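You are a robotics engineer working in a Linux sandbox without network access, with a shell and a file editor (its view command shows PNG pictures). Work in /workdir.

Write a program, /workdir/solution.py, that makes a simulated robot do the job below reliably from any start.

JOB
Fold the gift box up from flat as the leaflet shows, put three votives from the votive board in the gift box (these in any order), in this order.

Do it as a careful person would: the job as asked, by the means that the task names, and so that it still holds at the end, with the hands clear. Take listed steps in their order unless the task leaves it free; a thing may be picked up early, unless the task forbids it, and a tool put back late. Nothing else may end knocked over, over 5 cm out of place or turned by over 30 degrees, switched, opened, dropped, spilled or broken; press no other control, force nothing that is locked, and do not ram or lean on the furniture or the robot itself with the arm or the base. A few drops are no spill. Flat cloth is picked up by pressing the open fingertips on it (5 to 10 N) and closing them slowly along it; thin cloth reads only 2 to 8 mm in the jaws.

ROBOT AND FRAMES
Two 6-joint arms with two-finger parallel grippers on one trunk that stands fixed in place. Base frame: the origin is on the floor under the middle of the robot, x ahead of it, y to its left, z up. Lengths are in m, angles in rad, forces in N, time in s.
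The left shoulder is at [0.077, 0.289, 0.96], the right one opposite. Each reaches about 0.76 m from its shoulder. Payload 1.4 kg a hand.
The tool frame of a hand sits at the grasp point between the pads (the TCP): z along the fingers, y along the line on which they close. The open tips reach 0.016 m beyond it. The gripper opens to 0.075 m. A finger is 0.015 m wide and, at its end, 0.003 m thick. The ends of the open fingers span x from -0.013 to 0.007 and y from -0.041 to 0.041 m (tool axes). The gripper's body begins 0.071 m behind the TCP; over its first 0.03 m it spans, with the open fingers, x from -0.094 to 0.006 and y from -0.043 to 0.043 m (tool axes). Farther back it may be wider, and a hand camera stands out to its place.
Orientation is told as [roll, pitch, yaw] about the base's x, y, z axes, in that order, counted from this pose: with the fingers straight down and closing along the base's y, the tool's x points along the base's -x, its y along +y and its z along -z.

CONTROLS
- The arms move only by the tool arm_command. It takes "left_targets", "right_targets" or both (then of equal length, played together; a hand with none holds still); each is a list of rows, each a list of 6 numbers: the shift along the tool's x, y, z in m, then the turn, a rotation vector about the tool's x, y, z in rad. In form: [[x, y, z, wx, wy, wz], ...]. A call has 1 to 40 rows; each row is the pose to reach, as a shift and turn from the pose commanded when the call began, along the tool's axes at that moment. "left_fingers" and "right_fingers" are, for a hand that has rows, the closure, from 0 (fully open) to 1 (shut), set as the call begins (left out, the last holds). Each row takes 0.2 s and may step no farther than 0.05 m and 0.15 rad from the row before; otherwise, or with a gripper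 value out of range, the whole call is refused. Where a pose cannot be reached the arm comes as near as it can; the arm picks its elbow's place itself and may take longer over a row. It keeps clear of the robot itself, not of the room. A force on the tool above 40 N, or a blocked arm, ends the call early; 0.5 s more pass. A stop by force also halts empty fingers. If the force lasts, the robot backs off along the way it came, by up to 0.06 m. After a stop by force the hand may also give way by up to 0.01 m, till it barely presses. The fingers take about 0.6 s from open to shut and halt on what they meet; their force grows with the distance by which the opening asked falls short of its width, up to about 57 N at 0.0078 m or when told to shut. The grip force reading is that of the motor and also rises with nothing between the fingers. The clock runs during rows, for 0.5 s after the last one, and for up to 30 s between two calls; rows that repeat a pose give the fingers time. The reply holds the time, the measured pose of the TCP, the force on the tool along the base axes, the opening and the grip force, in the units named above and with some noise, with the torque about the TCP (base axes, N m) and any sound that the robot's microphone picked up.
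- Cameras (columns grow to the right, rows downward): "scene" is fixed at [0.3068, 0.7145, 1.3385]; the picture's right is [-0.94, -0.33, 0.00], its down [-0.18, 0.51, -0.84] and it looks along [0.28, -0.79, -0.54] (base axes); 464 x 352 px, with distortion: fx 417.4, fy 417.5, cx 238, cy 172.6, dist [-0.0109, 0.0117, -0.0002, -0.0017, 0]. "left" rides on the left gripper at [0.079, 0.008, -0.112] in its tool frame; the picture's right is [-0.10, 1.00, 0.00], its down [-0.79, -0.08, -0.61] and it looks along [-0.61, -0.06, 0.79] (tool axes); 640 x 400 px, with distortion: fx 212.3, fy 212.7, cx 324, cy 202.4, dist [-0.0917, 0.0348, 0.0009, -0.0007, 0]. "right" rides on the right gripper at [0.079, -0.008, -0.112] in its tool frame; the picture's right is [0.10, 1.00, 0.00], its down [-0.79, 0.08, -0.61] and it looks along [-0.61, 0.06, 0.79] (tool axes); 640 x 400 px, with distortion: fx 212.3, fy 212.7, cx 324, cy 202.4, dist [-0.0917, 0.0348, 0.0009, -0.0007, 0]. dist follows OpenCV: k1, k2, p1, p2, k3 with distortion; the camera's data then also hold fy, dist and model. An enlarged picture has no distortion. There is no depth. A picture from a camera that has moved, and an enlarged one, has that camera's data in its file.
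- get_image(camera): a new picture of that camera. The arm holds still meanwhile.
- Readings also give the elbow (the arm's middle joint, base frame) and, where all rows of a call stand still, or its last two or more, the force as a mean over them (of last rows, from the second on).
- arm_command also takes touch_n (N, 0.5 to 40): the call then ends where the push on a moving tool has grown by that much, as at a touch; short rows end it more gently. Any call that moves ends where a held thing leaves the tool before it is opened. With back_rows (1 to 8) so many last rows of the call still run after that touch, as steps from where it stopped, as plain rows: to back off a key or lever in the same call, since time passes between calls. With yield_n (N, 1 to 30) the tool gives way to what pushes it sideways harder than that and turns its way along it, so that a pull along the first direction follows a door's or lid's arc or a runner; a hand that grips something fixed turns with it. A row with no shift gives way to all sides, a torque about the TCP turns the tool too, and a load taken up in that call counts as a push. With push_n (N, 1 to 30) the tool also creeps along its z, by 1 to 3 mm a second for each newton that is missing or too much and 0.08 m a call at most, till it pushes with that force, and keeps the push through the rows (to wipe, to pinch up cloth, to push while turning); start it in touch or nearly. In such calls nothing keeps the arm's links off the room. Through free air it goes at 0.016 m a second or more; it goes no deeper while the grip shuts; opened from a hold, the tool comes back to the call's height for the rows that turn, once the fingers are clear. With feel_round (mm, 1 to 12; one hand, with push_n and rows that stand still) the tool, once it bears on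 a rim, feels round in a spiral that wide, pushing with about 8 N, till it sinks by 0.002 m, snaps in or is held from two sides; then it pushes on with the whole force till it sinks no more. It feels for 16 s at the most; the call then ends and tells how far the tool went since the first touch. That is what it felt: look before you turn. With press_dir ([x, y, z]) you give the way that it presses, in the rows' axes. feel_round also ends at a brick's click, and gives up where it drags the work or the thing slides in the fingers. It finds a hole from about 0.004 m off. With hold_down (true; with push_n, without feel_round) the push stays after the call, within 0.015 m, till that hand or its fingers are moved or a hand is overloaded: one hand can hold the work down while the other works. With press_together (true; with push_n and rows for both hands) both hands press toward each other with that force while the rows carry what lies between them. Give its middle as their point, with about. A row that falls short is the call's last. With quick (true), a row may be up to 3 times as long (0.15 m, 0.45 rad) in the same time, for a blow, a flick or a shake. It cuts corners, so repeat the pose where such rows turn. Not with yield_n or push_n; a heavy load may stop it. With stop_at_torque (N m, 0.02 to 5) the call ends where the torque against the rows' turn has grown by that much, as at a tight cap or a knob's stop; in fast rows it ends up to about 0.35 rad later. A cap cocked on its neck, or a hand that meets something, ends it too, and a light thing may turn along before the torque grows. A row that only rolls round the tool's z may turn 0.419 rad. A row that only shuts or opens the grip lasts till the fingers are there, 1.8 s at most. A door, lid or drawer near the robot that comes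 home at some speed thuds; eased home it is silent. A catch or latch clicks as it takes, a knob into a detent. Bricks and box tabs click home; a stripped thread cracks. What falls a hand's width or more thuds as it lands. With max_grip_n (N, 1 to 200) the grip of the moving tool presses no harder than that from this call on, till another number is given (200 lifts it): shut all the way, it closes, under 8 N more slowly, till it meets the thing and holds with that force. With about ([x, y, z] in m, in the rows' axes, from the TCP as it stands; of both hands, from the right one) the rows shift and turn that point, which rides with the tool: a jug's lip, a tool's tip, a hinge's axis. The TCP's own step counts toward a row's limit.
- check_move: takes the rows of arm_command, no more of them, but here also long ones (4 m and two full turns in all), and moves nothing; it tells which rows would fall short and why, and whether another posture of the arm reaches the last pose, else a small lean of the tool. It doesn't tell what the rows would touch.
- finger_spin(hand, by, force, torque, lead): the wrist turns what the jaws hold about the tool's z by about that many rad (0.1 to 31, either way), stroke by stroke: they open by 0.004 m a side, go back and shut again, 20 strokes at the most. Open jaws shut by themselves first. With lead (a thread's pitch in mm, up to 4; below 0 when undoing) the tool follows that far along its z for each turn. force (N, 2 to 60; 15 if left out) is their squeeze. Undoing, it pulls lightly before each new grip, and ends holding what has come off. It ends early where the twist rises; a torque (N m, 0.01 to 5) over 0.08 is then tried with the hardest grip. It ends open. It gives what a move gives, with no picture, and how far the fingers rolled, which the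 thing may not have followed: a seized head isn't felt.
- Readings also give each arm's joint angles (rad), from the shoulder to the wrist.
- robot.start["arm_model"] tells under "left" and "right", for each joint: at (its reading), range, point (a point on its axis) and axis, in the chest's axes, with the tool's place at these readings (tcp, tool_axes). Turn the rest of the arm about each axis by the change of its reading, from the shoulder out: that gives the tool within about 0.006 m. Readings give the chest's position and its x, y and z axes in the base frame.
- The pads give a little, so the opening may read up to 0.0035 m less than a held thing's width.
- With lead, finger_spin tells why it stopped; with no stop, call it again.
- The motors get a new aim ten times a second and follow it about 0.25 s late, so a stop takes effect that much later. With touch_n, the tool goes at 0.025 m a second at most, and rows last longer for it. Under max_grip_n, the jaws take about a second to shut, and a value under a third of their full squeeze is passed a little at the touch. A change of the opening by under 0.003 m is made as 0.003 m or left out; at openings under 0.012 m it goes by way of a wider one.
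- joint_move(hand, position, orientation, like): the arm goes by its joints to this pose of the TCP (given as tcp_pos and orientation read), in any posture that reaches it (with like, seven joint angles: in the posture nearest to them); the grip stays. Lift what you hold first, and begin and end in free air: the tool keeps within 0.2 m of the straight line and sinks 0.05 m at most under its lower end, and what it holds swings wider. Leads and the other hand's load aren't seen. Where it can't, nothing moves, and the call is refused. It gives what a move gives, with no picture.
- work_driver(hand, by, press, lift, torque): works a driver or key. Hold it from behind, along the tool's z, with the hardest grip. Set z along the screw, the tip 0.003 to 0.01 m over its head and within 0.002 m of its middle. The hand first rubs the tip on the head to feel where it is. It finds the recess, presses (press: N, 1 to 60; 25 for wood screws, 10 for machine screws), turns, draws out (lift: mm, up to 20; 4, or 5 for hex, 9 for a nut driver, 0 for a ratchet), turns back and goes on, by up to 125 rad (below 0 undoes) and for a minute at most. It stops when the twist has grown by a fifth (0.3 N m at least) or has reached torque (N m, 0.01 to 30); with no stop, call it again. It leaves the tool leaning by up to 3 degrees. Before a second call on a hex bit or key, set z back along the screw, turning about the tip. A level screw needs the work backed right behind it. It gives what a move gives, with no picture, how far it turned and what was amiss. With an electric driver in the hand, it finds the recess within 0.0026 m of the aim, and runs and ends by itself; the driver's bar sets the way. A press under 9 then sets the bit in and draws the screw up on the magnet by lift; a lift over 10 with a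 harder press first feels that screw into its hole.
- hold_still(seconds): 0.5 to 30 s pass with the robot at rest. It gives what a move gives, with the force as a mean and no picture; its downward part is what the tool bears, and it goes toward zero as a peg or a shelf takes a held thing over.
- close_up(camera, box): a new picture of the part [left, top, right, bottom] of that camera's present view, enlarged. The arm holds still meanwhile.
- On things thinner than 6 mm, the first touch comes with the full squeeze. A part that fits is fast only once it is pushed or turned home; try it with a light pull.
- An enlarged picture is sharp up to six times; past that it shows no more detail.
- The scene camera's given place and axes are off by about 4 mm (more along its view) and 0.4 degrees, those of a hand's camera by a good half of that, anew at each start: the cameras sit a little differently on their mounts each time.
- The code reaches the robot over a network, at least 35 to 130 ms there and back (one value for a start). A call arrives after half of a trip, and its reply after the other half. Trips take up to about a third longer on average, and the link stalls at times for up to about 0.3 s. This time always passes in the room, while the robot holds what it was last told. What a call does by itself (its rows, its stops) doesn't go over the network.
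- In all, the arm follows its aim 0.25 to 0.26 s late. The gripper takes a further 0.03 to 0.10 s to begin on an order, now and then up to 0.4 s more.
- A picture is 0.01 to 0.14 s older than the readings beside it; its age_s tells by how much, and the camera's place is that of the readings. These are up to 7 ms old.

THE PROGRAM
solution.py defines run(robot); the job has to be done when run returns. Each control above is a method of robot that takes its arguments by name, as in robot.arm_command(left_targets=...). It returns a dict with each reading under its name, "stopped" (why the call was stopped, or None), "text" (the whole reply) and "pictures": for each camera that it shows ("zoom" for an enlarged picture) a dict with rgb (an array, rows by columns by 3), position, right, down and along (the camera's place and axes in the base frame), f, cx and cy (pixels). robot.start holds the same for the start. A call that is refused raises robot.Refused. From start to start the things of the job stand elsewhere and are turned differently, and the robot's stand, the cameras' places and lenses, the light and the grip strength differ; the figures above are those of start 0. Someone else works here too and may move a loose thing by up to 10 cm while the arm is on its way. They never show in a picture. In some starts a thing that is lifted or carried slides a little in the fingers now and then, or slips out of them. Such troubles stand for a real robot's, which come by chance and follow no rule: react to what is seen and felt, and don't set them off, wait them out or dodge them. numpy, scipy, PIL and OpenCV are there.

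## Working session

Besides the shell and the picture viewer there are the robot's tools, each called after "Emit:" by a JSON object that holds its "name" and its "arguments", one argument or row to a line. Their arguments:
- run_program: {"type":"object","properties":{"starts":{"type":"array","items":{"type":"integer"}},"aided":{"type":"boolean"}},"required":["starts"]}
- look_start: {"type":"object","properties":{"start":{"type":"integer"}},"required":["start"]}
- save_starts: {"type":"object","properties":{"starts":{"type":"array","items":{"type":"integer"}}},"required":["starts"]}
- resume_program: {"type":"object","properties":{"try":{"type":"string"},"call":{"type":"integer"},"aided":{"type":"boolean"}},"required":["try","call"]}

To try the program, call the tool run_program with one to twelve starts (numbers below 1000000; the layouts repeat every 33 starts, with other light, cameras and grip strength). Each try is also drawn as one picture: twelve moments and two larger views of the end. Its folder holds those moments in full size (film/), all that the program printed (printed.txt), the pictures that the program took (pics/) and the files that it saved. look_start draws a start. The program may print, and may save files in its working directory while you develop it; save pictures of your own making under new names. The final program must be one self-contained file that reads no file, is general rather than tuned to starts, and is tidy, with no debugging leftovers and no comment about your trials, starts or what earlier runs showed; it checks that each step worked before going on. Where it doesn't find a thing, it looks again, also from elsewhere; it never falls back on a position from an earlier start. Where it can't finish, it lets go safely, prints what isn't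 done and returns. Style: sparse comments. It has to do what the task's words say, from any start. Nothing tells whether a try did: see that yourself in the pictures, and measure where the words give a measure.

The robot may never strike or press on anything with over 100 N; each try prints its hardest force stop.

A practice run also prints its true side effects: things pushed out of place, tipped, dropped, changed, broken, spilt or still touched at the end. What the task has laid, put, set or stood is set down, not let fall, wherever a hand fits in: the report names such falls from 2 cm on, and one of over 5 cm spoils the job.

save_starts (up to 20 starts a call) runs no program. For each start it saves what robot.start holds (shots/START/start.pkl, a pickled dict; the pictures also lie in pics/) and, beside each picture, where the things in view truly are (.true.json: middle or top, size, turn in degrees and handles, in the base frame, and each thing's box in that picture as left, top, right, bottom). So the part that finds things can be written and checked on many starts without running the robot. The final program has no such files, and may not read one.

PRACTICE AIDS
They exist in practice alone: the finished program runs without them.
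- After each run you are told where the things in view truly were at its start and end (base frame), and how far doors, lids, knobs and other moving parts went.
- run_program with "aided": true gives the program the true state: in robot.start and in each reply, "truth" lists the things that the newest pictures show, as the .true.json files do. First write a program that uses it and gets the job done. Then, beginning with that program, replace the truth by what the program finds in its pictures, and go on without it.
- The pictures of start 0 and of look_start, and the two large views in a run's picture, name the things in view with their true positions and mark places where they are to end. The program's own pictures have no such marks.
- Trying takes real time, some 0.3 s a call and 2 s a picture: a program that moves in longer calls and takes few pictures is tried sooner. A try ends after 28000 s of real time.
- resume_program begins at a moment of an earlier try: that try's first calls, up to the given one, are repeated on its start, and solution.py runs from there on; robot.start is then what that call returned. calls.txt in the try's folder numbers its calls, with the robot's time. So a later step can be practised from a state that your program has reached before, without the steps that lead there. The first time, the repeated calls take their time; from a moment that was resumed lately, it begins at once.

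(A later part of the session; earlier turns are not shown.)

```bash
cd /workdir; cat src/arm.py src/job1.py
```

```text
class Trouble(Exception):
    pass


FRICTION = np.radians([0.27, 0.9, 0.68, 0.7, 0.8, 0.65])
STIFFNESS = np.array([80.0, 80.0, 80.0, 10.0, 10.0, 10.0])
MOST_SHIFT, MOST_TURN = 0.132, 0.45
TIP = np.array([0.0, 0.0, 0.016])
WIDE = 75.0
UP = np.array([0.0, 0.0, 1.0])


class Arm:
    """One arm. Poses are those of the fingertips' middle, corrected for the joints' offsets."""

    def __init__(self, side, start):
        self.side = side
        self.chain = Chain(start["arm_model"][side], np.array(start["chest position"]))
        self.offset = np.zeros(6)
        self.note(start)
        self.rest()
        self.way = np.zeros(6)
        self.camera = inv(self.read) @ Cam(start["pictures"][side]).T

    def note(self, r):
        s = self.side
        self.read = pose(rpy(*r[s + "_orientation"]), r[s + "_tcp_pos"])
        self.q = self.chain.solve(self.read, np.array(r[s + "_joint angles"])[self.chain.keep], -0.1)[0]
        self.force = np.array(r[s + "_wrist_force"])
        self.opening = r[s + "_opening"] * 1000

    def rest(self):
        self.sent, self.aim, self.goal = self.read.copy(), self.q.copy(), self.q.copy()
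        self.seated = False

    def tip_at(self, q):
        return self.chain.forward(q + self.offset)[0] @ pose(p=TIP)

    @property
    def tip(self):
        return self.tip_at(self.q)

    def joints_for(self, T, q=None):
        """Joints for a fingertip pose, sought from q or from an easy posture; None where it is out of reach."""
        if q is None:
            d = T[:3, 3] - self.chain.point[0]
            q = np.array([-np.arctan2(d[1], d[0]), 0.6, 1.6, 1.0, np.pi / 2, 0])
        q, miss = self.chain.solve(T @ pose(p=-TIP), q + self.offset, 0.06)
        return q - self.offset if miss < 0.001 else None

    def ease(self, *poses):
        """The least bend of the elbow over the poses; 0 if one is out of reach."""
        q, least = None, np.pi
        for T in poses:
            q = self.joints_for(T, q)
            if q is None:
                return 0.0
            least = min(least, q[2])
        return least

    def eased(self, T, bend=0.75):
        """T, leaned away from the shoulder just enough to be reached with a bent elbow."""
        axis = np.cross(unit((T[:3, 3] - self.chain.point[0]) * (1, 1, 0)), UP)
        leaned = [pose(rot(axis * a) @ T[:3, :3], T[:3, 3]) for a in np.radians(np.arange(0, 45, 3))]
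        return next((T for T in leaned if self.ease(T) > bend), leaned[-1])

    def give(self, q, force):
        """How far the joints yield to the force, and which share of that the arm takes without stopping."""
        T, axes, points = self.chain.forward(q + self.offset)
        at = TIP + (force[3:] if len(force) > 3 else 0)
        give = np.cross(axes, apply(T, at) - points) @ force[:3] / STIFFNESS
        lead = give + FRICTION * self.way
        shift, turn = np.linalg.norm(lead @ np.cross(axes, T[:3, 3] - points)), np.linalg.norm(lead @ axes)
        return give, min(MOST_SHIFT / (shift + 1e-6), MOST_TURN / (turn + 1e-6))

    def strength(self, T, force):
        q = self.joints_for(T)
        return 0.0 if q is None or q[2] < 0.5 else self.give(q, force)[1]

    def lead(self, q, force):
        """How far the aim has to lie beyond q to overcome friction and exert the force."""
        give, share = self.give(q, force)
        return give * min(share, 1) + FRICTION * self.way

    def follow(self, track, force):
        aims, mark = [], self.goal
        for q in track:
            moved = np.abs(q - mark) > 0.002
            self.way, mark = np.where(moved, np.sign(q - mark), self.way), np.where(moved, q, mark)
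            aims.append(q + self.lead(q, force))
        self.goal = track[-1]
        return aims

    def plan(self, path, force, step, turn):
        """Joint aims for rows through the poses of path; force is what the tip is to exert."""
        A, track = self.tip_at(self.goal), [self.goal]
        for B in path:
            n = int(np.ceil(max(np.linalg.norm(B[:3, 3] - A[:3, 3]) / step,
                                np.linalg.norm(rotvec(A[:3, :3].T @ B[:3, :3])) / turn, 1e-6)))
            for i in range(n):
                track.append(self.joints_for(between(A, B, (i + 1) / n), track[-1]))
                if track[-1] is None:
                    raise Trouble(f"a place is out of the {self.side} arm's reach")
            A = B
        return self.follow(track[1:], force)

    def flight(self, T):
        """Joint aims for a low arc through free air."""
        end = self.joints_for(T)
        if end is None:
            raise Trouble(f"a place is out of the {self.side} arm's reach")
        start, track = self.tip_at(self.goal)[:3, 3], []
        way = T[:3, 3] - start
        rise = min(0.2 * np.linalg.norm(way[:2]), 0.04)
        for s in np.linspace(0, 1, int(np.abs((end - self.goal) * (3, 3, 3, 1, 1, 1)).max() / 0.14) + 2)[1:]:
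            q = self.goal + s * (end - self.goal)
            straight = self.joints_for(pose(self.tip_at(q)[:3, :3], start + s * way + UP * rise * np.sin(np.pi * s)), q)
            track.append(q if straight is None else straight)
        return self.follow(track, np.zeros(3))


class Rig:
    def __init__(self, robot):
        self.robot = robot
        self.arms = {s: Arm(s, robot.start) for s in SIDES}
        self.box = Belief()
        self.clicks = 0
        self.note(robot.start)

    def note(self, r):
        if "left_tcp_pos" in r:
            self.last = r
            for a in self.arms.values():
                a.note(r)
        self.clicks += sum(line.count("click") for line in r.get("text", "").splitlines() if line.startswith("heard"))
        if 'truth' in r: self.truth = r['truth']  #DEV
        return r

    def send(self, aims, hold=0, fingers={}, **options):
        n = max(len(a) for a in aims.values())
        rows = {}
        for s, a in aims.items():
            arm = self.arms[s]
            rows[s] = [arm.sent] + [arm.chain.forward(q)[0] for q in a + a[-1:] * (n - len(a))]
            arm.aim = a[-1]
        fine = {s: [] for s in aims}
        for i in range(n):
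            d = [inv(rows[s][i]) @ rows[s][i + 1] for s in aims]
            k = int(max(max(np.linalg.norm(T[:3, 3]) / 0.048, np.linalg.norm(rotvec(T[:3, :3])) / 0.147) for T in d)) + 1
            for s in aims:
                fine[s] += [between(rows[s][i], rows[s][i + 1], (j + 1) / k) for j in range(k)]
        for s in aims:
            fine[s] += fine[s][-1:] * hold
        for k in range(0, len(fine[s]), 40):
            args = dict(options, **{s + "_fingers": float(np.clip(1 - v / WIDE, 0, 1)) for s, v in fingers.items()})
            for s in aims:
                rel = [inv(self.arms[s].sent) @ T for T in fine[s][k:k + 40]]
                args[s + "_targets"] = [np.r_[T[:3, 3], rotvec(T[:3, :3])].tolist() for T in rel]
            r = self.note(self.robot.arm_command(**args))
            for s in aims:
                self.arms[s].sent = fine[s][k:k + 40][-1]
            for line in r['text'].split('\n'):  #DEV
                if not line.startswith(('left_','right_','time','chest','stops so')) and 'joints allow' not in line: print('  TEXT',line[:300])  #DEV
            if "out of reach" in r["text"]:
                raise Trouble("an arm fell short of its aim")
            if r["stopped"]:
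                for arm in self.arms.values():
                    arm.rest()
                break
        return r

    def go(self, paths, force={}, step=0.04, turn=0.12, hold=0, **kw):
        aims = {s: self.arms[s].plan(p if isinstance(p, list) else [p], np.array(force.get(s, (0, 0, 0)), float), step, turn)
                for s, p in paths.items()}
        return self.send(aims, hold, **kw)

    def seat(self, side):
        """In free air: tells the robot the pose that the rows count from, which a stop leaves uncertain."""
        arm, r = self.arms[side], self.last
        arm.rest()
        self.note(self.robot.joint_move(hand=side, position=r[side + "_tcp_pos"], orientation=r[side + "_orientation"],
                                        like=r[side + "_joint angles"]))
        arm.seated = True

    def fly(self, side, T, **options):
        if not self.arms[side].seated:
            self.seat(side)
        return self.send({side: self.arms[side].flight(T)}, 1, **options)

    def settle(self, side, tol=0.0015, tries=4):
        a = self.arms[side]
        want = a.tip_at(a.goal)
        for _ in range(tries):
            if np.linalg.norm(a.tip[:3, 3] - want[:3, 3]) < tol:
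                return True
            e = a.goal - a.q
            move = np.abs(e) > np.radians([0.1, 0.12, 0.12, 0.25, 0.25, 0.5])
            same = np.sign(e) == a.way
            aim = np.where(move, np.where(same, a.aim + 0.8 * e, a.q + 0.8 * e + 0.9 * FRICTION * np.sign(e)), a.aim)
            a.way = np.where(move, np.sign(e), a.way)
            self.send({side: [aim]}, 1)
        return False

    def grip(self, side, newtons, below):
        """Shuts the jaws where they are and waits until they stop."""
        arm = self.arms[side]
        for _ in range(4):
            before = arm.opening
            self.send({side: [arm.aim]}, 4, {side: 0}, max_grip_n=newtons)
            if arm.opening < below or arm.opening > before - 0.5:
                break
        return arm.opening

    def release(self, side, opening, rise):
        """Eases off, opens the jaws and lifts the hand."""
        arm = self.arms[side]
        self.go({side: arm.tip})
        self.send({side: [arm.aim]}, 2, {side: opening}, max_grip_n=200)
        self.go({side: arm.eased(pose(p=UP * rise) @ arm.tip_at(arm.goal), 0.4)}, step=0.02)

    def view(self, side):
        """A picture taken with the arm at rest."""
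        arm = self.arms[side]
        for _ in range(4):
            before = arm.q
            r = self.note(self.robot.get_image(camera=side))
            if np.abs(arm.q - before).max() < 0.003:
                break
            print('  moving',np.degrees(arm.q-before).round(2))  #DEV
        return View(Cam(r["pictures"][side]), arm)

    def look(self, side, view=None):
        """Updates the belief from a picture; tells whether the box was recognised in it."""
        view, box = view or self.view(side), self.box
        box.x[PLAY] = 0
        box.forget(PLAY, 0.003)
        before = box.cov.copy()
        x, cov, count = box.fit(view)
        if count < 30 or view.stray(x) > 0.07:
            dev_look(self, view, x, -count)  #DEV
            box.forget(PLACE, (0.06, 0.06, 0.3))
            x, cov, count = box.fit(view)
        dev_look(self, view, x, count)  #DEV
        if count < 30 or view.stray(x) > 0.07:
            box.cov = before
            return False
        box.x, box.cov = x, cov
        for s, arm in self.arms.items():
            arm.offset = x[OFFSET[s]] + x[PLAY] * (s == side)
        return True


L, R = SIDES
WORLD = np.eye(4)
PARK = {L: (300, 420, 980), R: (300, -340, 980)}
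STAND_X = 0.175


def hand(frame, p, head, lean=0, tilt=0):
    """Fingertip pose at p (mm). The fingers' bulge faces head; they point that way by lean, to its left by tilt."""
    a = np.radians([head, tilt, lean])
    return frame @ pose(rot((0, 0, a[0])) @ rot((a[1], 0, 0)) @ rot((0, -a[2], 0)) @ DOWN, np.array(p) / 1000)


def by_finger(T, finger, opening):
    """The hand's pose that puts one finger's tip (1 or -1 along the tool's y) at T."""
    return T @ pose(p=(0, -finger * opening / 2000, 0))


def crease(frame, name, along=0):
    """Frame on the table under a crease: x along it, y toward the box's middle."""
    _, at, axis, _ = PANELS[name]
    return frame @ pose(np.c_[-axis, np.cross(axis, UP), UP], at * (1, 1, 0) - axis * along / 1000)


def bearing(v):
    return np.degrees(np.arctan2(v[1], v[0]))


class Bench(Rig):
    """Finds the things on the table and moves the box about between them."""

    def park(self, side):
        self.fly(side, hand(WORLD, PARK[side], 0))

    def framed(self, place):
        return box_frame((place[0], place[1], self.box.x[2], place[2]))

    def outline(self, place):
        x = self.box.x.copy()
        x[PLACE] = place
        frames, points = panel_frames(x)[RIM[0][::3]], RIM[1][::3]
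        return (np.einsum("nij,nj->ni", frames[:, :3, :3], points) + frames[:, :3, 3])[:, :2]

    def sight(self, side, *stands):
        """Looks at the box from the first of the stands (in its frame) that shows it, else from above."""
        arm = self.arms[side]
        for stand in stands + (((-20, -30, 190), 90 if side == L else 150, 10), ((20, -60, 240), 120, 15)):
            T = arm.eased(hand(self.box.frame, *stand))
            if arm.ease(T):
                self.fly(side, T)
                if self.look(side):
                    return
        raise Trouble("the box is not where it was")

    def calibrate(self, side, stands):
        arm, views = self.arms[side], []
        for stand in stands:
            self.fly(side, arm.eased(hand(self.box.frame, *stand)), fingers={side: WIDE}, max_grip_n=200)
            views.append(self.view(side))
            if not self.look(side, views[-1]):
                self.sight(side)
        self.box.sight_fingers(views)

    def find_blank(self):
        box = self.box
        for stand in (None, ((330, 150, 1030), 0, 5), ((330, 0, 1030), 10, 10), ((330, 300, 1030), -10, 10)):
            if stand:
                self.fly(L, hand(WORLD, *stand))
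            view, found = self.view(L), []
            for y in (0.0, 0.15, 0.3):
                for yaw in np.radians((-120, -90, -60)):
                    x = np.r_[0.46, y, 0.74, yaw, box.x[4:]]
                    found.append(box.climb(view, x, PLACE, (0.04, 0.04, 0.2), 2))
            box.x = max(found, key=lambda f: f[1])[0]
            box.x[3] = box.x[3] % np.pi - np.pi
            box.forget(PLACE, (0.03, 0.03, 0.11))
            if self.look(L, view):
                return
        raise Trouble("no flat box in sight")

    def votive_tops(self, view):
        found = view.votives(self.box.x, self.box.x[2] + 0.004 + VOTIVE_HEIGHT)
        dev_votives(self, found)  #DEV
        return found

    def spot_votives(self, view):
        return [p[:2] for p in self.votive_tops(view)]

    def find_board(self):
        arm, shoulder = self.arms[L], self.arms[L].chain.point[0]
        aim = self.box.x[:2] - (0, 0.33)
        for swing, short in ((0, 0.17), (12, 0.12), (-12, 0.12), (0, 0.06)):
            head = bearing(aim - shoulder[:2]) + swing
            reach = min(np.linalg.norm(aim - shoulder[:2]) - short, 0.52)
            p = shoulder[:2] + reach * np.array([np.cos(np.radians(head)), np.sin(np.radians(head))])
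            self.fly(L, arm.eased(hand(WORLD, np.r_[p * 1000, 1000], head, 30)))
            found = self.spot_votives(self.view(L))
            if len(found) >= 3:
                self.board = np.array(found)
                return
            aim = np.mean(found, 0) if found else aim
        raise Trouble("three votives are not in sight")

    def survey(self):
        self.park(R)
        self.find_blank()
        self.calibrate(L, (((-40, -40, 170), 80, 15), ((-50, -50, 110), 20, 15), ((-20, -50, 90), 130, 15), ((-50, -40, 60), 40, 0)))
        # The table is known to be there, and free, only about as far as the blank lay.
        outline = self.outline(self.box.x[PLACE])
        self.near_x, self.left_y = outline[:, 0].min(), outline[:, 1].max() + 0.012
        self.far_x = max(outline[:, 0].max() + 0.01, self.box.x[0] + 0.165)
        self.find_board()

    def clear_place(self, place, support=0.075):
        """The nearest place, at the same yaw, where the box is on the table and touches nothing."""
        shifts = np.dstack(np.mgrid[-0.08:0.16:0.005, -0.056:0.3:0.008]).reshape(-1, 2)
        points = self.outline(place) + shifts[:, None]
        along = np.linalg.svd(self.board - self.board.mean(0))[2]
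        near = np.min([np.abs((points - p) @ along.T).max(2).min(1) for p in self.board], 0)
        x, y = points[..., 0], points[..., 1]
        cramps = (self.near_x + support - place[0] - shifts[:, 0], STAND_X - x.min(1), x.max(1) - self.far_x,
                  0.6 * (y.max(1) - self.left_y), 0.058 - near)
        cost = 12 * np.maximum(cramps, 0).sum(0) + np.linalg.norm(shifts * (1.5, 1), axis=1)
        return place + np.r_[shifts[cost.argmin()], 0]

    def room(self, T, opening, votives, frame=None):
        """How clear a hand stays of the table, of the votives and, if its frame is given, of the box."""
        points = [(x, finger * (opening / 2 + y), -h) for h, thick in ((0, 2), (15, 5), (30, 7), (45, 13), (60, 20), (85, 31))
                  for x in (5, -0.45 * h, -5 - 0.9 * h) for y in (0, thick) for finger in (-1, 1)]
        points = apply(T, np.array(points + [(81, 0, -136)]) / 1000)
        height = points[:, 2] - self.box.x[2]
        gaps = [height] + [np.maximum(np.linalg.norm(points[:, :2] - p, axis=1) - VOTIVE_RADIUS, height - VOTIVE_HEIGHT - BOARD_HEIGHT)
                           for p in votives]
        if frame is not None:
            beyond = (np.abs(apply(inv(frame), points)[:, :2]) - (0.099, 0.0565)).max(1)
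            gaps.append(np.maximum(np.abs(beyond) - 0.004, height - 0.057))
        gaps = np.min(gaps, 0)
        return min(gaps[:-1].min(), gaps[-1] - 0.024)

    def near_place(self, y, yaw, support=0.075):
        return self.clear_place(np.array([max(self.near_x + support, 0.37), y, np.radians(yaw)]), support)

    def is_at(self, place, slack=1.0):
        miss = self.box.x[PLACE] - place
        return np.linalg.norm(miss[:2]) < 0.014 * slack and abs(miss[2]) < 0.09 * slack

    def drag(self, place):
        """Slides the flat blank by the fingertips."""
        arm, box = self.arms[L], self.box
        for _ in range(4):
            shift = np.r_[place[:2] - box.x[:2], 0]
            if np.linalg.norm(shift) < 0.014:
                return
            T = arm.eased(hand(box.frame, (0, 0, 2), 90))
            self.fly(L, pose(p=UP * 0.04) @ T, fingers={L: 0}, max_grip_n=10)
            self.go({L: T}, step=0.01)
            self.go({L: T}, {L: -7 * UP})
            self.go({L: pose(p=shift) @ T}, {L: 3 * unit(shift) - 7 * UP}, step=0.008); rep(self,'dragged')  #DEV
            box.x[:2] += 0.85 * (arm.tip - T)[:2, 3]
            box.forget(PLACE, (0.02, 0.02, 0.12))
            self.release(L, WIDE, 0.05)
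            self.sight(L, ((-40, -40, 110), 60, 10))

    def carry(self, side, place, support=0.075):
        """Slides the box to place by a long wall, with a new hold wherever the arm's reach ends."""
        arm, box = self.arms[side], self.box
        for _ in range(7):
            if self.is_at(place):
                return
            way = place - box.x[PLACE]
            count = int(max(np.linalg.norm(way[:2]) / 0.03, abs(way[2]) / 0.2)) + 1
            route = [self.clear_place(box.x[PLACE] + way * (i + 1) / count, support) for i in range(count - 1)] + [place]
            frames = [box.frame] + [self.framed(p) for p in route]

            def steps(hold):
                q = arm.joints_for(pose(p=UP * 0.05) @ frames[0] @ hold)
                for i, frame in enumerate(frames):
                    q = None if q is None else arm.joints_for(frame @ hold, q)
                    if q is None or q[2] < 0.62:
                        return i - 1
                return count

            holds = [(s, hand(WORLD, (u, s * 57.5, 36), head, lean)) for lean in (3, 18, -15, 32) for u in (0, -55, 55)
                     for s in (-1, 1) if box.angle("wall", s) > 60 for head in (0, 180)]
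            reaches = [steps(hold) for _, hold in holds]
            (s, hold), count = holds[np.argmax(reaches)], max(reaches)
            print('carry',s,hold[:3,3].round(3),hold[:3,2].round(2),count,len(route),np.round(route[count-1],3))  #DEV
            if count < 1:
                raise Trouble("the box is out of reach")
            T = box.frame @ pose(p=(0, s * 0.04 * np.cos(np.radians(box.angle("wall", s))), 0)) @ hold
            self.fly(side, pose(p=UP * 0.05) @ T, fingers={side: 34}, max_grip_n=200)
            self.go({side: T}, step=0.015)
            self.settle(side, 0.003, 2)
            if 0.8 < self.grip(side, 20, 4) < 6:
                self.go({side: [frame @ hold for frame in frames[1:count + 1]]}, step=0.015, turn=0.08)
                self.settle(side, 0.004, 2)
                self.place_by(side, hold, route[count - 1][2])
            rep(self,'carried',side)  #DEV
            self.release(side, 34, 0.06)
            if not self.look(side):
                self.sight(side)
        if not self.is_at(place, 2):
            raise Trouble("the box does not follow the hand")

    def place_by(self, side, hold, yaw):
        """Takes the box's place from the hand that holds it."""
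        T = self.arms[side].tip @ inv(hold)
        turn = (np.arctan2(T[1, 0], T[0, 0]) - yaw + np.pi) % (2 * np.pi) - np.pi
        self.box.x[PLACE] = T[0, 3], T[1, 3], yaw + turn
        self.box.forget(PLACE, (0.01, 0.01, 0.07))
```

```bash
cd /workdir; cat src/job2.py src/job3.py
```

```text
class Walls(Bench):
    """Raises the long walls with one hand."""
    ROLL = 27

    def finger_in(self, frame, finger):
        arm = self.arms[L]
        return apply(inv(frame) @ arm.tip, (0, finger * arm.opening / 2000, 0)) * 1000

    def stance(self, frame, s, folding):
        """How much of the needed force the arm has for a wall, with the crease frame and the lean that give it."""
        arm, found = self.arms[L], []
        for lean in (3, -6, 10, 18):
            for u in (-40, -65, -85, 0, 40):
                K = crease(frame, ("wall", s), -s * u)
                if folding:
                    poses = [hand(K, (0, y, z), 90 + 90 * s, lean, s * t) for y, z, t in ((-28, 70, 0), (15, 45, 15), (42, 20, 12))]
                    force = -25 * UP
                else:
                    poses = [by_finger(hand(K, (0, 16, 3), 90 + 90 * s, lean, s * t), -s, 68) for t in (-3, self.ROLL + 3)]
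                    force = np.r_[K[:3, 1] * 3.5 - UP * 28, 0, -s * 0.04, 0]
                found.append((min(arm.strength(T, force) for T in poses), K, lean))
                if found[-1][0] > 1.12:
                    return found[-1]
        return max(found, key=lambda f: f[0])

    def stroke(self, s, squeeze, thrust):
        """One finger holds the card down inside the crease, the other takes the wall's edge; the hand rolls over."""
        arm, box, inner, roll = self.arms[L], self.box, -s, self.ROLL
        share, K, lean = self.stance(box.frame, s, False)
        if not share:
            raise Trouble("a long wall is out of reach")
        angle = np.radians(box.angle("wall", s))
        edge, height = 53 * np.cos(angle), 53 * np.sin(angle)
        opening = min(WIDE - 0.5, edge + 24)
        y = min(18, opening - edge - 3.5)

        def at(y, z, tilt, opening):
            return by_finger(hand(K, (0, y, z), 90 + 90 * s, lean, inner * tilt), inner, opening)

        def press(down, inward, share):
            return {L: np.r_[K[:3, 1] * inward - UP * down, 0, inner * (share - 0.5) * arm.opening / 1000, 0]}

        above, before = 14 + max(height, 0), box.frame
        self.fly(L, at(y, above + 25, 3, opening), fingers={L: opening}, max_grip_n=200)
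        self.go({L: at(y, above, 3, opening)}, step=0.02)
        if not self.look(L) or np.linalg.norm((box.frame - before)[:3, 3]) > 0.015:
            return
        K = box.frame @ inv(before) @ K
        self.go({L: at(y, 8, 3, opening)}, step=0.01)
        self.settle(L, 0.001); rep(self,'hover')  #DEV
        self.go({L: at(y, -1, 3, opening)}, step=0.003)
        z = self.finger_in(K, inner)[2]
        self.go({L: at(y, z, 3, opening)}, press(28, 2, 0.85)); rep(self,'press')  #DEV
        self.go({L: at(y, z, 3, y + edge)}, press(28, thrust + 0.5, 0.85), fingers={L: 0}, max_grip_n=squeeze, hold=4); rep(self,'shut')  #DEV
        y = self.finger_in(K, inner)[1]
        for tilt, turn in ((roll / 2, 0.04), (roll, 0.025)):
            self.go({L: at(y, z, -tilt, arm.opening - 1.5)}, press(28, thrust, 1.1), turn=turn); rep(self,f'roll{tilt:.0f}')  #DEV
        for _ in range(4 if angle > 0.43 else 0):
            width = arm.opening
            y = self.finger_in(K, inner)[1]
            self.go({L: at(y, z, -roll, max(width - 10, 2))}, press(18, 3, 1.0), fingers={L: 0}, max_grip_n=20); rep(self,'close')  #DEV
            if not 25 < arm.opening < width - 1:
                break
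        y = self.finger_in(K, inner)[1]
        self.go({L: at(y, z, -roll, WIDE)}, press(20, -1, 1.0), fingers={L: WIDE}, step=0.015, max_grip_n=200); rep(self,'open')  #DEV
        y = self.finger_in(K, inner)[1]
        self.go({L: at(y, z, -roll, WIDE)}, press(3, -1, 1.0))
        self.go({L: [at(y, z + 12, -roll, WIDE), at(y + 5, 75, -3, WIDE)]}, step=0.03); rep(self,'off')  #DEV
        box.forget(PLACE, (0.012, 0.012, 0.06))
        box.expect(("wall", s), min(np.degrees(angle) + 15, 60), 15)

    def overfold(self, s, newtons):
        """Takes a half raised wall by its edge and presses it down onto the base, so that it springs back upright."""
        arm, box = self.arms[L], self.box
        share, K, lean = self.stance(box.frame, s, True)
        if not share:
            raise Trouble("a long wall is out of reach")
        angle = np.radians(box.angle("wall", s) - 2)

        def at(y, z, tilt=0):
            return hand(K, (0, y, z), 90 + 90 * s, lean, s * tilt)

        def arc(degrees, tilt=15):
            return at(-45 * np.cos(np.radians(degrees)), 1 + 45 * np.sin(np.radians(degrees)), tilt)

        def press(down, inward):
            return {L: K[:3, 1] * inward - UP * down}

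        y, z = -45 * np.cos(angle), 53 * np.sin(angle) - 8
        self.fly(L, at(y, z + 35), fingers={L: 30}, max_grip_n=200)
        self.go({L: at(y, z)}, step=0.015)
        self.settle(L)
        self.grip(L, 25, 4); rep(self,'pinch')  #DEV
        self.go({L: arc(86, 0)}, press(6, 1), step=0.008); rep(self,'up')  #DEV
        self.go({L: arc(90, 5)}, press(20, 1), step=0.008); rep(self,'90')  #DEV
        self.go({L: arc(110)}, press(22, 4), step=0.006); rep(self,'110')  #DEV
        self.go({L: arc(130)}, press(22, 4), step=0.006, fingers={L: 0}, max_grip_n=12); rep(self,'130')  #DEV
        self.go({L: arc(150)}, press(22, 3), step=0.006, fingers={L: 0}, max_grip_n=8); rep(self,'150')  #DEV
        for down, degrees, tilt in ((26, 155, 10), (29, 160, 5), (31, 165, 0)):
            if down > newtons or self.last["stopped"] or arm.opening < 4:
                break
            self.go({L: arc(degrees, tilt)}, press(down, 2), step=0.006, turn=0.05, hold=1); rep(self,f'p{down}')  #DEV
        self.go({L: [arc(125), arc(100), at(-2, 48)]}, press(3, 0), step=0.012, fingers={L: 18}, max_grip_n=200); rep(self,'back')  #DEV
        box.forget(PLACE, (0.015, 0.015, 0.11))
        box.expect(("wall", s), 86, 10)
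        for e in (-1, 1):
            box.expect(("ear", s, e), -25, 12)
        self.release(L, 35, 0.04)

    def wall_place(self, s):
        """Where the box is to lie for raising a long wall."""
        place = self.box.x[PLACE]
        if s < 0:
            places = [place] + [self.near_place(place[1] + dy, np.degrees(place[2])) for dy in (0, 0.03)]
        else:
            places = [self.near_place(place[1] + dy, yaw, 0.065) for yaw in (-50, -42) for dy in (0, -0.05)]
        return max(places, key=lambda p: min(1.08, *(self.stance(self.framed(p), s, folding)[0] for folding in (False, True))))

    def raise_wall(self, s):
        box, folds, squeeze = self.box, 0, 14
        place = self.wall_place(s)
        for _ in range(14):
            angle = box.angle("wall", s)
            if folds and (angle > 82 or folds > 1 and angle > 70):
                return
            if s > 0 and not self.is_at(place, 1.8):
                self.carry(L, place, 0.065)
            elif s < 0 and angle < 45 and np.linalg.norm(box.x[:2] - place[:2]) > 0.025:
                self.drag(place)
            if angle > 45:
                self.overfold(s, 28 + 3 * (s > 0 or folds))
                folds += 1
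            elif angle > 8:
                self.stroke(s, 12, 3.5)
            else:
                squeeze = min(squeeze + 3, 24)
                self.stroke(s, squeeze, 6)
            self.sight(L, ((-70, s * 65, 85), 5, 10), ((-50, s * 40, 110), 30, 10))
            state(self, f'wall{s}')  #DEV
        raise Trouble("a long wall does not stay up")


END = ("outer", -1)


class Ends(Walls):
    """Closes the box's left end with the left hand while the right one holds the box."""

    def end_stance(self, frame):
        """How easily both arms work at this place, with the left hand's lean and the right hand's hold."""
        K, closed = crease(frame, END, 15), self.box.angle("outer", 1) > 45
        spots = ((165, 75, 30), (98, 5, 30), (0, 90, 30), (-22, 19, 0))
        left = [(min(self.arms[L].ease(*[hand(K, (0, -r, z), 180, lean, -t) for r, z, t in spots]), 1.0) - 0.012 * lean, lean)
                for lean in (0, 8, 16)]
        right = []
        for u, z, lean in ((50, 18, 33), (55, 24, 40), (45, 30, 48)) + (() if closed else ((75, 20, 42),)):
            hold = hand(WORLD, (u, -57, z), 180, lean)
            bend = self.arms[R].ease(frame @ hold, pose(p=UP * 0.06) @ frame @ hold)
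            cramp = min(self.room(frame @ hold, 32, self.board) - 0.005, 0)
            right.append((min(bend, 1.0) - 0.005 * lean + 30 * cramp, (u, z, lean)))
        ear = min(self.arms[L].ease(self.ear_pose(frame, 1, -10)), 0.8)
        left, right = max(left), max(right)
        return left[0] + right[0] + 0.4 * ear, left[1], right[1]

    def end_place(self):
        places = [self.near_place(y, yaw, 0.058 if yaw > -80 else 0.07) for yaw in (-88, -78, -68) for y in (0.16, 0.1, 0.04)]
        return max(places, key=lambda p: self.end_stance(self.framed(p))[0] - 0.3 * max(self.outline(p)[:, 1].max() - self.left_y + 0.05, 0))

    def hold(self):
        """The right hand takes the front wall and presses the box to the table."""
        arm, box = self.arms[R], self.box
        _, self.lean, (u, z, lean) = self.end_stance(box.frame); print('end stance',self.lean,u,z,lean)  #DEV

        def at(z):
            return hand(box.frame, (u, -57 - min(z, 50) * np.cos(np.radians(box.angle("wall", -1))), z), 180, lean)

        self.fly(R, arm.eased(at(95), 0.5), fingers={R: 32}, max_grip_n=200)
        if not self.look(R):
            raise Trouble("the box is not where it was")
        self.go({R: [at(62), at(z)]}, step=0.015)
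        self.settle(R, 0.002)
        if not 0.8 < self.grip(R, 30, 4) < 6:
            raise Trouble("the right hand missed the wall")
        self.held = arm.tip
        self.bear_down()
        self.anchor = box.x[:2] - arm.tip[:2, 3]; rep(self,'held',R)  #DEV

    def bear_down(self):
        self.send({R: [q for share in (0.25, 0.5, 0.75, 1) for q in self.arms[R].plan([self.held], share * -20 * UP, 1, 1)]})

    def push(self, path, force, step=0.008, **options):
        """The left hand pushes along path while the right one leans against it."""
        aims = self.arms[L].plan(path, force, step, 0.08)
        return self.send({L: aims, R: self.arms[R].plan([self.held], -20 * UP - 0.6 * force * (1, 1, 0), 1, 1)}, **options)

    def ear_pose(self, frame, s, degrees, z=14, gap=0):
        """Shut fingers behind an ear that stands at that angle, with their tip leading."""
        c, n = np.cos(np.radians(degrees)), np.sin(np.radians(degrees))
        out, onward = np.array([-c, -s * n, 0]), np.array([n, -s * c, 0])
        p = (-99.8, s * 56.5, z) + 40 * out - (4 + gap) * onward
        wrist_limit = bearing(apply(frame, p / 1000) - self.arms[L].chain.point[0]) - bearing(frame[:, 0]) + 104
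        head = min(180 if s < 0 else np.clip(90 + degrees, 60, 180), wrist_limit)
        lead = 0.28 if s < 0 else np.interp(degrees, (45, 120), (0.1, 0.28))
        return frame @ pose(rot(np.cross(onward, UP) * lead) @ hand(WORLD, p, head)[:3, :3], p / 1000)

    def tuck_ear(self, s):
        arm, box, name = self.arms[L], self.box, ("ear", s, -1)

        def at(*spot):
            return arm.eased(self.ear_pose(box.frame, s, *spot), 0.55)

        stops = (-36, 0, 45, 90, 125, 149)
        self.fly(L, at(stops[0], 85, 18), fingers={L: 0}, max_grip_n=10)
        self.go({L: at(stops[0], 14, 18)}, step=0.015); rep(self,'behind')  #DEV
        for start, stop in zip(stops, stops[1:]):
            a = np.radians(stop)
            force = box.frame[:3, :3] @ (np.sin(a), -s * np.cos(a), 0) * (1.5 + stop / 80) + UP * 0.5
            self.push([at(a) for a in np.arange(stop, start, -15)[::-1]], force); rep(self,f'ear{stop}')  #DEV
        self.go({L: [at(125), at(100, 16, 6), at(80, 30, 8), at(80, 80, 8)]}, step=0.02)
        box.expect(name, 88, 3)

    def square_back_wall(self):
        arm, B = self.arms[L], self.box.frame

        def at(v, z):
            return arm.eased(hand(B, (-70, v, z), 90), 0.6)

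        self.fly(L, at(88, 85))
        self.go({L: at(84, 42)}, step=0.015)
        self.push([at(62, 42)], -1.5 * B[:3, 1]); rep(self,'squared')  #DEV
        self.go({L: [at(80, 44), at(80, 85)]}, step=0.02)
        self.box.expect(("wall", 1), 90, 3)
        self.box.expect(("wall", -1), 90, 3)

    def ears_out(self):
        """The sides whose ears still show against the table, seen from above the end."""
        box, out = self.box, []
        self.fly(L, self.arms[L].eased(hand(box.frame, (-85, 0, 85), 0)), fingers={L: WIDE}, max_grip_n=200)
        view = self.view(L)
        self.look(L, view)
        to_camera = inv(view.place(box.x)[0])
        for s in (-1, 1):
            x, covers = box.x.copy(), []
            for degrees in (88, 30, 15, 0, -15, -30):
                x[CREASE["ear", s, -1]] = np.radians(degrees)
                covers.append(view.overlap(x, to_camera))
            out += [s] * bool(max(covers) > covers[0] + 150); print('  ears',s,np.round(np.array(covers)-covers[0]))  #DEV
        return out

    def tuck_ears(self):
        out = (-1, 1)
        for _ in range(3):
            for s in out:
                self.tuck_ear(s)
            self.square_back_wall()
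            out = self.ears_out()
            if not out:
                return
        raise Trouble("an ear does not stay in")

    def at_end(self, r, z, tilt, opening, finger):
        """Puts the outer (1) or the inner finger (-1) r mm outside the end's crease; the fingers point inward by tilt."""
        return by_finger(hand(crease(self.box.frame, END, 15), (0, -r, z), 180, self.lean, -tilt), finger, opening)

    def inward(self, inward, down):
        return self.box.frame[:3, 0] * inward - UP * down

    def raise_flap(self):
        """The box is lifted so that a finger gets under the flap, which it then swings up."""
        box, at, right = self.box, self.at_end, self.arms[R]
        self.fly(L, at(130, 70, 30, 70, 1), fingers={L: 70}, max_grip_n=200)
        pivot = pose(box.frame[:3, :3], self.held[:3, 3])
        self.go({R: self.held})
        self.go({R: pose(p=UP * 0.033) @ pivot @ pose(rot((0, 0.075, 0))) @ inv(pivot) @ self.held}, step=0.012)
        self.settle(R, 0.003, 2); rep(self,'lifted',R)  #DEV
        self.go({L: [at(r, z, 30, 70, 1) for r, z in ((124, 25), (112, 5), (98, 5))]}, step=0.01)
        self.settle(L); rep(self,'under')  #DEV
        if right.opening > 0.8:
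            self.go({R: self.held}, step=0.008)
        if right.opening < 0.8 or right.tip[2, 3] > self.held[2, 3] + 0.008:
            print('  LOST HOLD',right.opening,right.tip[2,3]-self.held[2,3])  #DEV
            self.go({L: [at(r, z, 30, 70, 1) for r, z in ((135, 10), (150, 85))]}, step=0.015)
            self.release(R, 32, 0.07)
            box.forget(PLACE, (0.015, 0.015, 0.11))
            return self.hold()
        self.bear_down(); rep(self,'landed',R)  #DEV
        box.x[:2] = right.tip[:2, 3] + self.anchor
        arc = ((95, 22), (87, 38), (73, 53), (56, 68), (38, 80), (18, 88), (0, 90))
        self.push([at(r, z, 30, 70, 1) for r, z in arc], self.inward(0.5, -1)); rep(self,'raised')  #DEV
        self.push([at(r, z, 30, 70, 1) for r, z in ((40, 90), (90, 90), (150, 85))], np.zeros(3), 0.02)
        box.expect(END, 48, 15)
        box.forget(PLACE, (0.005, 0.005, 0.04))
        self.look(L); rep(self,'off')  #DEV
        self.anchor = box.x[:2] - right.tip[:2, 3]

    def roll_flap(self):
        """The inner finger rolls the flap over the ears and down into the box."""
        at = self.at_end
        self.go({L: [at(118, 102, 30, 44, -1), at(81, 37, 30, 44, -1)]}, fingers={L: 44}, step=0.02, max_grip_n=200)
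        self.push([at(r, z, 30, 44, -1) for r, z in ((68, 38), (54, 56), (40, 71), (18, 76), (3, 75))], self.inward(1.5, -1)); rep(self,'upright')  #DEV
        for degrees, newtons in ((5, 5), (15, 7), (30, 7), (45, 7), (60, 8), (75, 8), (90, 9), (100, 9)):
            c, n = np.cos(np.radians(degrees + 2)), np.sin(np.radians(degrees + 2))
            self.push([at(-21 * n, 54.5 + 21 * c, 28, 44, -1)], self.inward(max(newtons * c, 2.5), newtons * n)); rep(self,f'c2_{degrees}')  #DEV
        for z, tilt, opening, down in ((47, 18, 36, 8), (44, 8, 29, 8), (36, 5, 27, 6), (27, 3, 26, 5), (18, 0, 24, 4)):
            self.push([at(-22, z, tilt, opening, -1)], self.inward(1.5, down), fingers={L: opening}, max_grip_n=200); rep(self,f'c3_{z}')  #DEV

    def click_home(self):
        """Squeezes the double wall flat; then the fingers slide down it and drag its tabs into the slots."""
        arm, at = self.arms[L], self.at_end
        for newtons in (7, 12, 5, 16, 7, 10):
            self.push([at(-7, 26, 0, 0, 1)], UP)
            if self.grip(L, 40, 10) < 7:
                break
            rep(self,'squeezed')  #DEV
            self.push([at(-5, 28, 0, 0, 1)], np.zeros(3), fingers={L: 13}, max_grip_n=200, hold=2); rep(self,'eased')  #DEV
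            self.grip(L, newtons, 10); rep(self,'light')  #DEV
            squeeze = max(self.last["left_grip_force"], newtons)
            for more in (3, 8, 13):
                if self.clicks < 2 and arm.opening < 11.5 and arm.tip[2, 3] > self.box.x[2] + 0.012:
                    self.push([at(-5, 22, 0, 0, 1)], -min(squeeze + more, 30) * UP, 0.004); rep(self,'slid')  #DEV
            self.push([arm.tip], np.zeros(3))
            if self.clicks >= 2:
                break
            self.send({L: [arm.aim]}, 2, {L: 14}, max_grip_n=200)
        middle = self.finger_in(crease(self.box.frame, END), 0)[1]
        self.release(L, 28, 0.075)
        if self.clicks < 2:
            raise Trouble("an end wall does not click home")
        return middle

    def press_top(self, middle):
        arm, K = self.arms[L], crease(self.box.frame, END)

        def at(z):
            return arm.eased(hand(K, (0, middle + 1, z), 90), 0.7)

        self.fly(L, at(78), fingers={L: 0}, max_grip_n=10)
        self.settle(L)
        self.go({L: at(56)}, step=0.005)
        for newtons in (11, 22, 0):
            self.push([at(56)], -newtons * UP, hold=1); rep(self,f'top{newtons}')  #DEV
        self.go({L: at(90)}, step=0.015)

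    def close_end(self):
        box = self.box
        self.carry(L, self.end_place(), 0.06)
        self.sight(L, ((-130, -20, 110), 90, 5))
        self.park(L)
        if box.cov[OFFSET[R], OFFSET[R]].trace() > 0.003:
            self.calibrate(R, (((170, -40, 150), 140, 25), ((120, -10, 110), 160, 35), ((70, -10, 85), 175, 35)))
        self.hold(); state(self,'held')  #DEV
        self.finish_end()

    def finish_end(self):
        box = self.box
        self.tuck_ears(); state(self,'ears')  #DEV
        self.clicks = 0
        for _ in range(5):
            if box.angle(*END) < 25:
                self.raise_flap()
        if box.angle(*END) < 25:
            raise Trouble("an end flap stays down")
        state(self,'flap')  #DEV
        self.roll_flap(); state(self,'rolled')  #DEV
        self.press_top(self.click_home())
        for name, degrees in ((END, 90), (("top", -1), 90), (("inner", -1), 90), (("wall", -1), 90), (("wall", 1), 90)):
            box.expect(name, degrees, 1)
        self.park(L)
        self.release(R, 32, 0.08)
        self.park(R); state(self,'end')  #DEV
```

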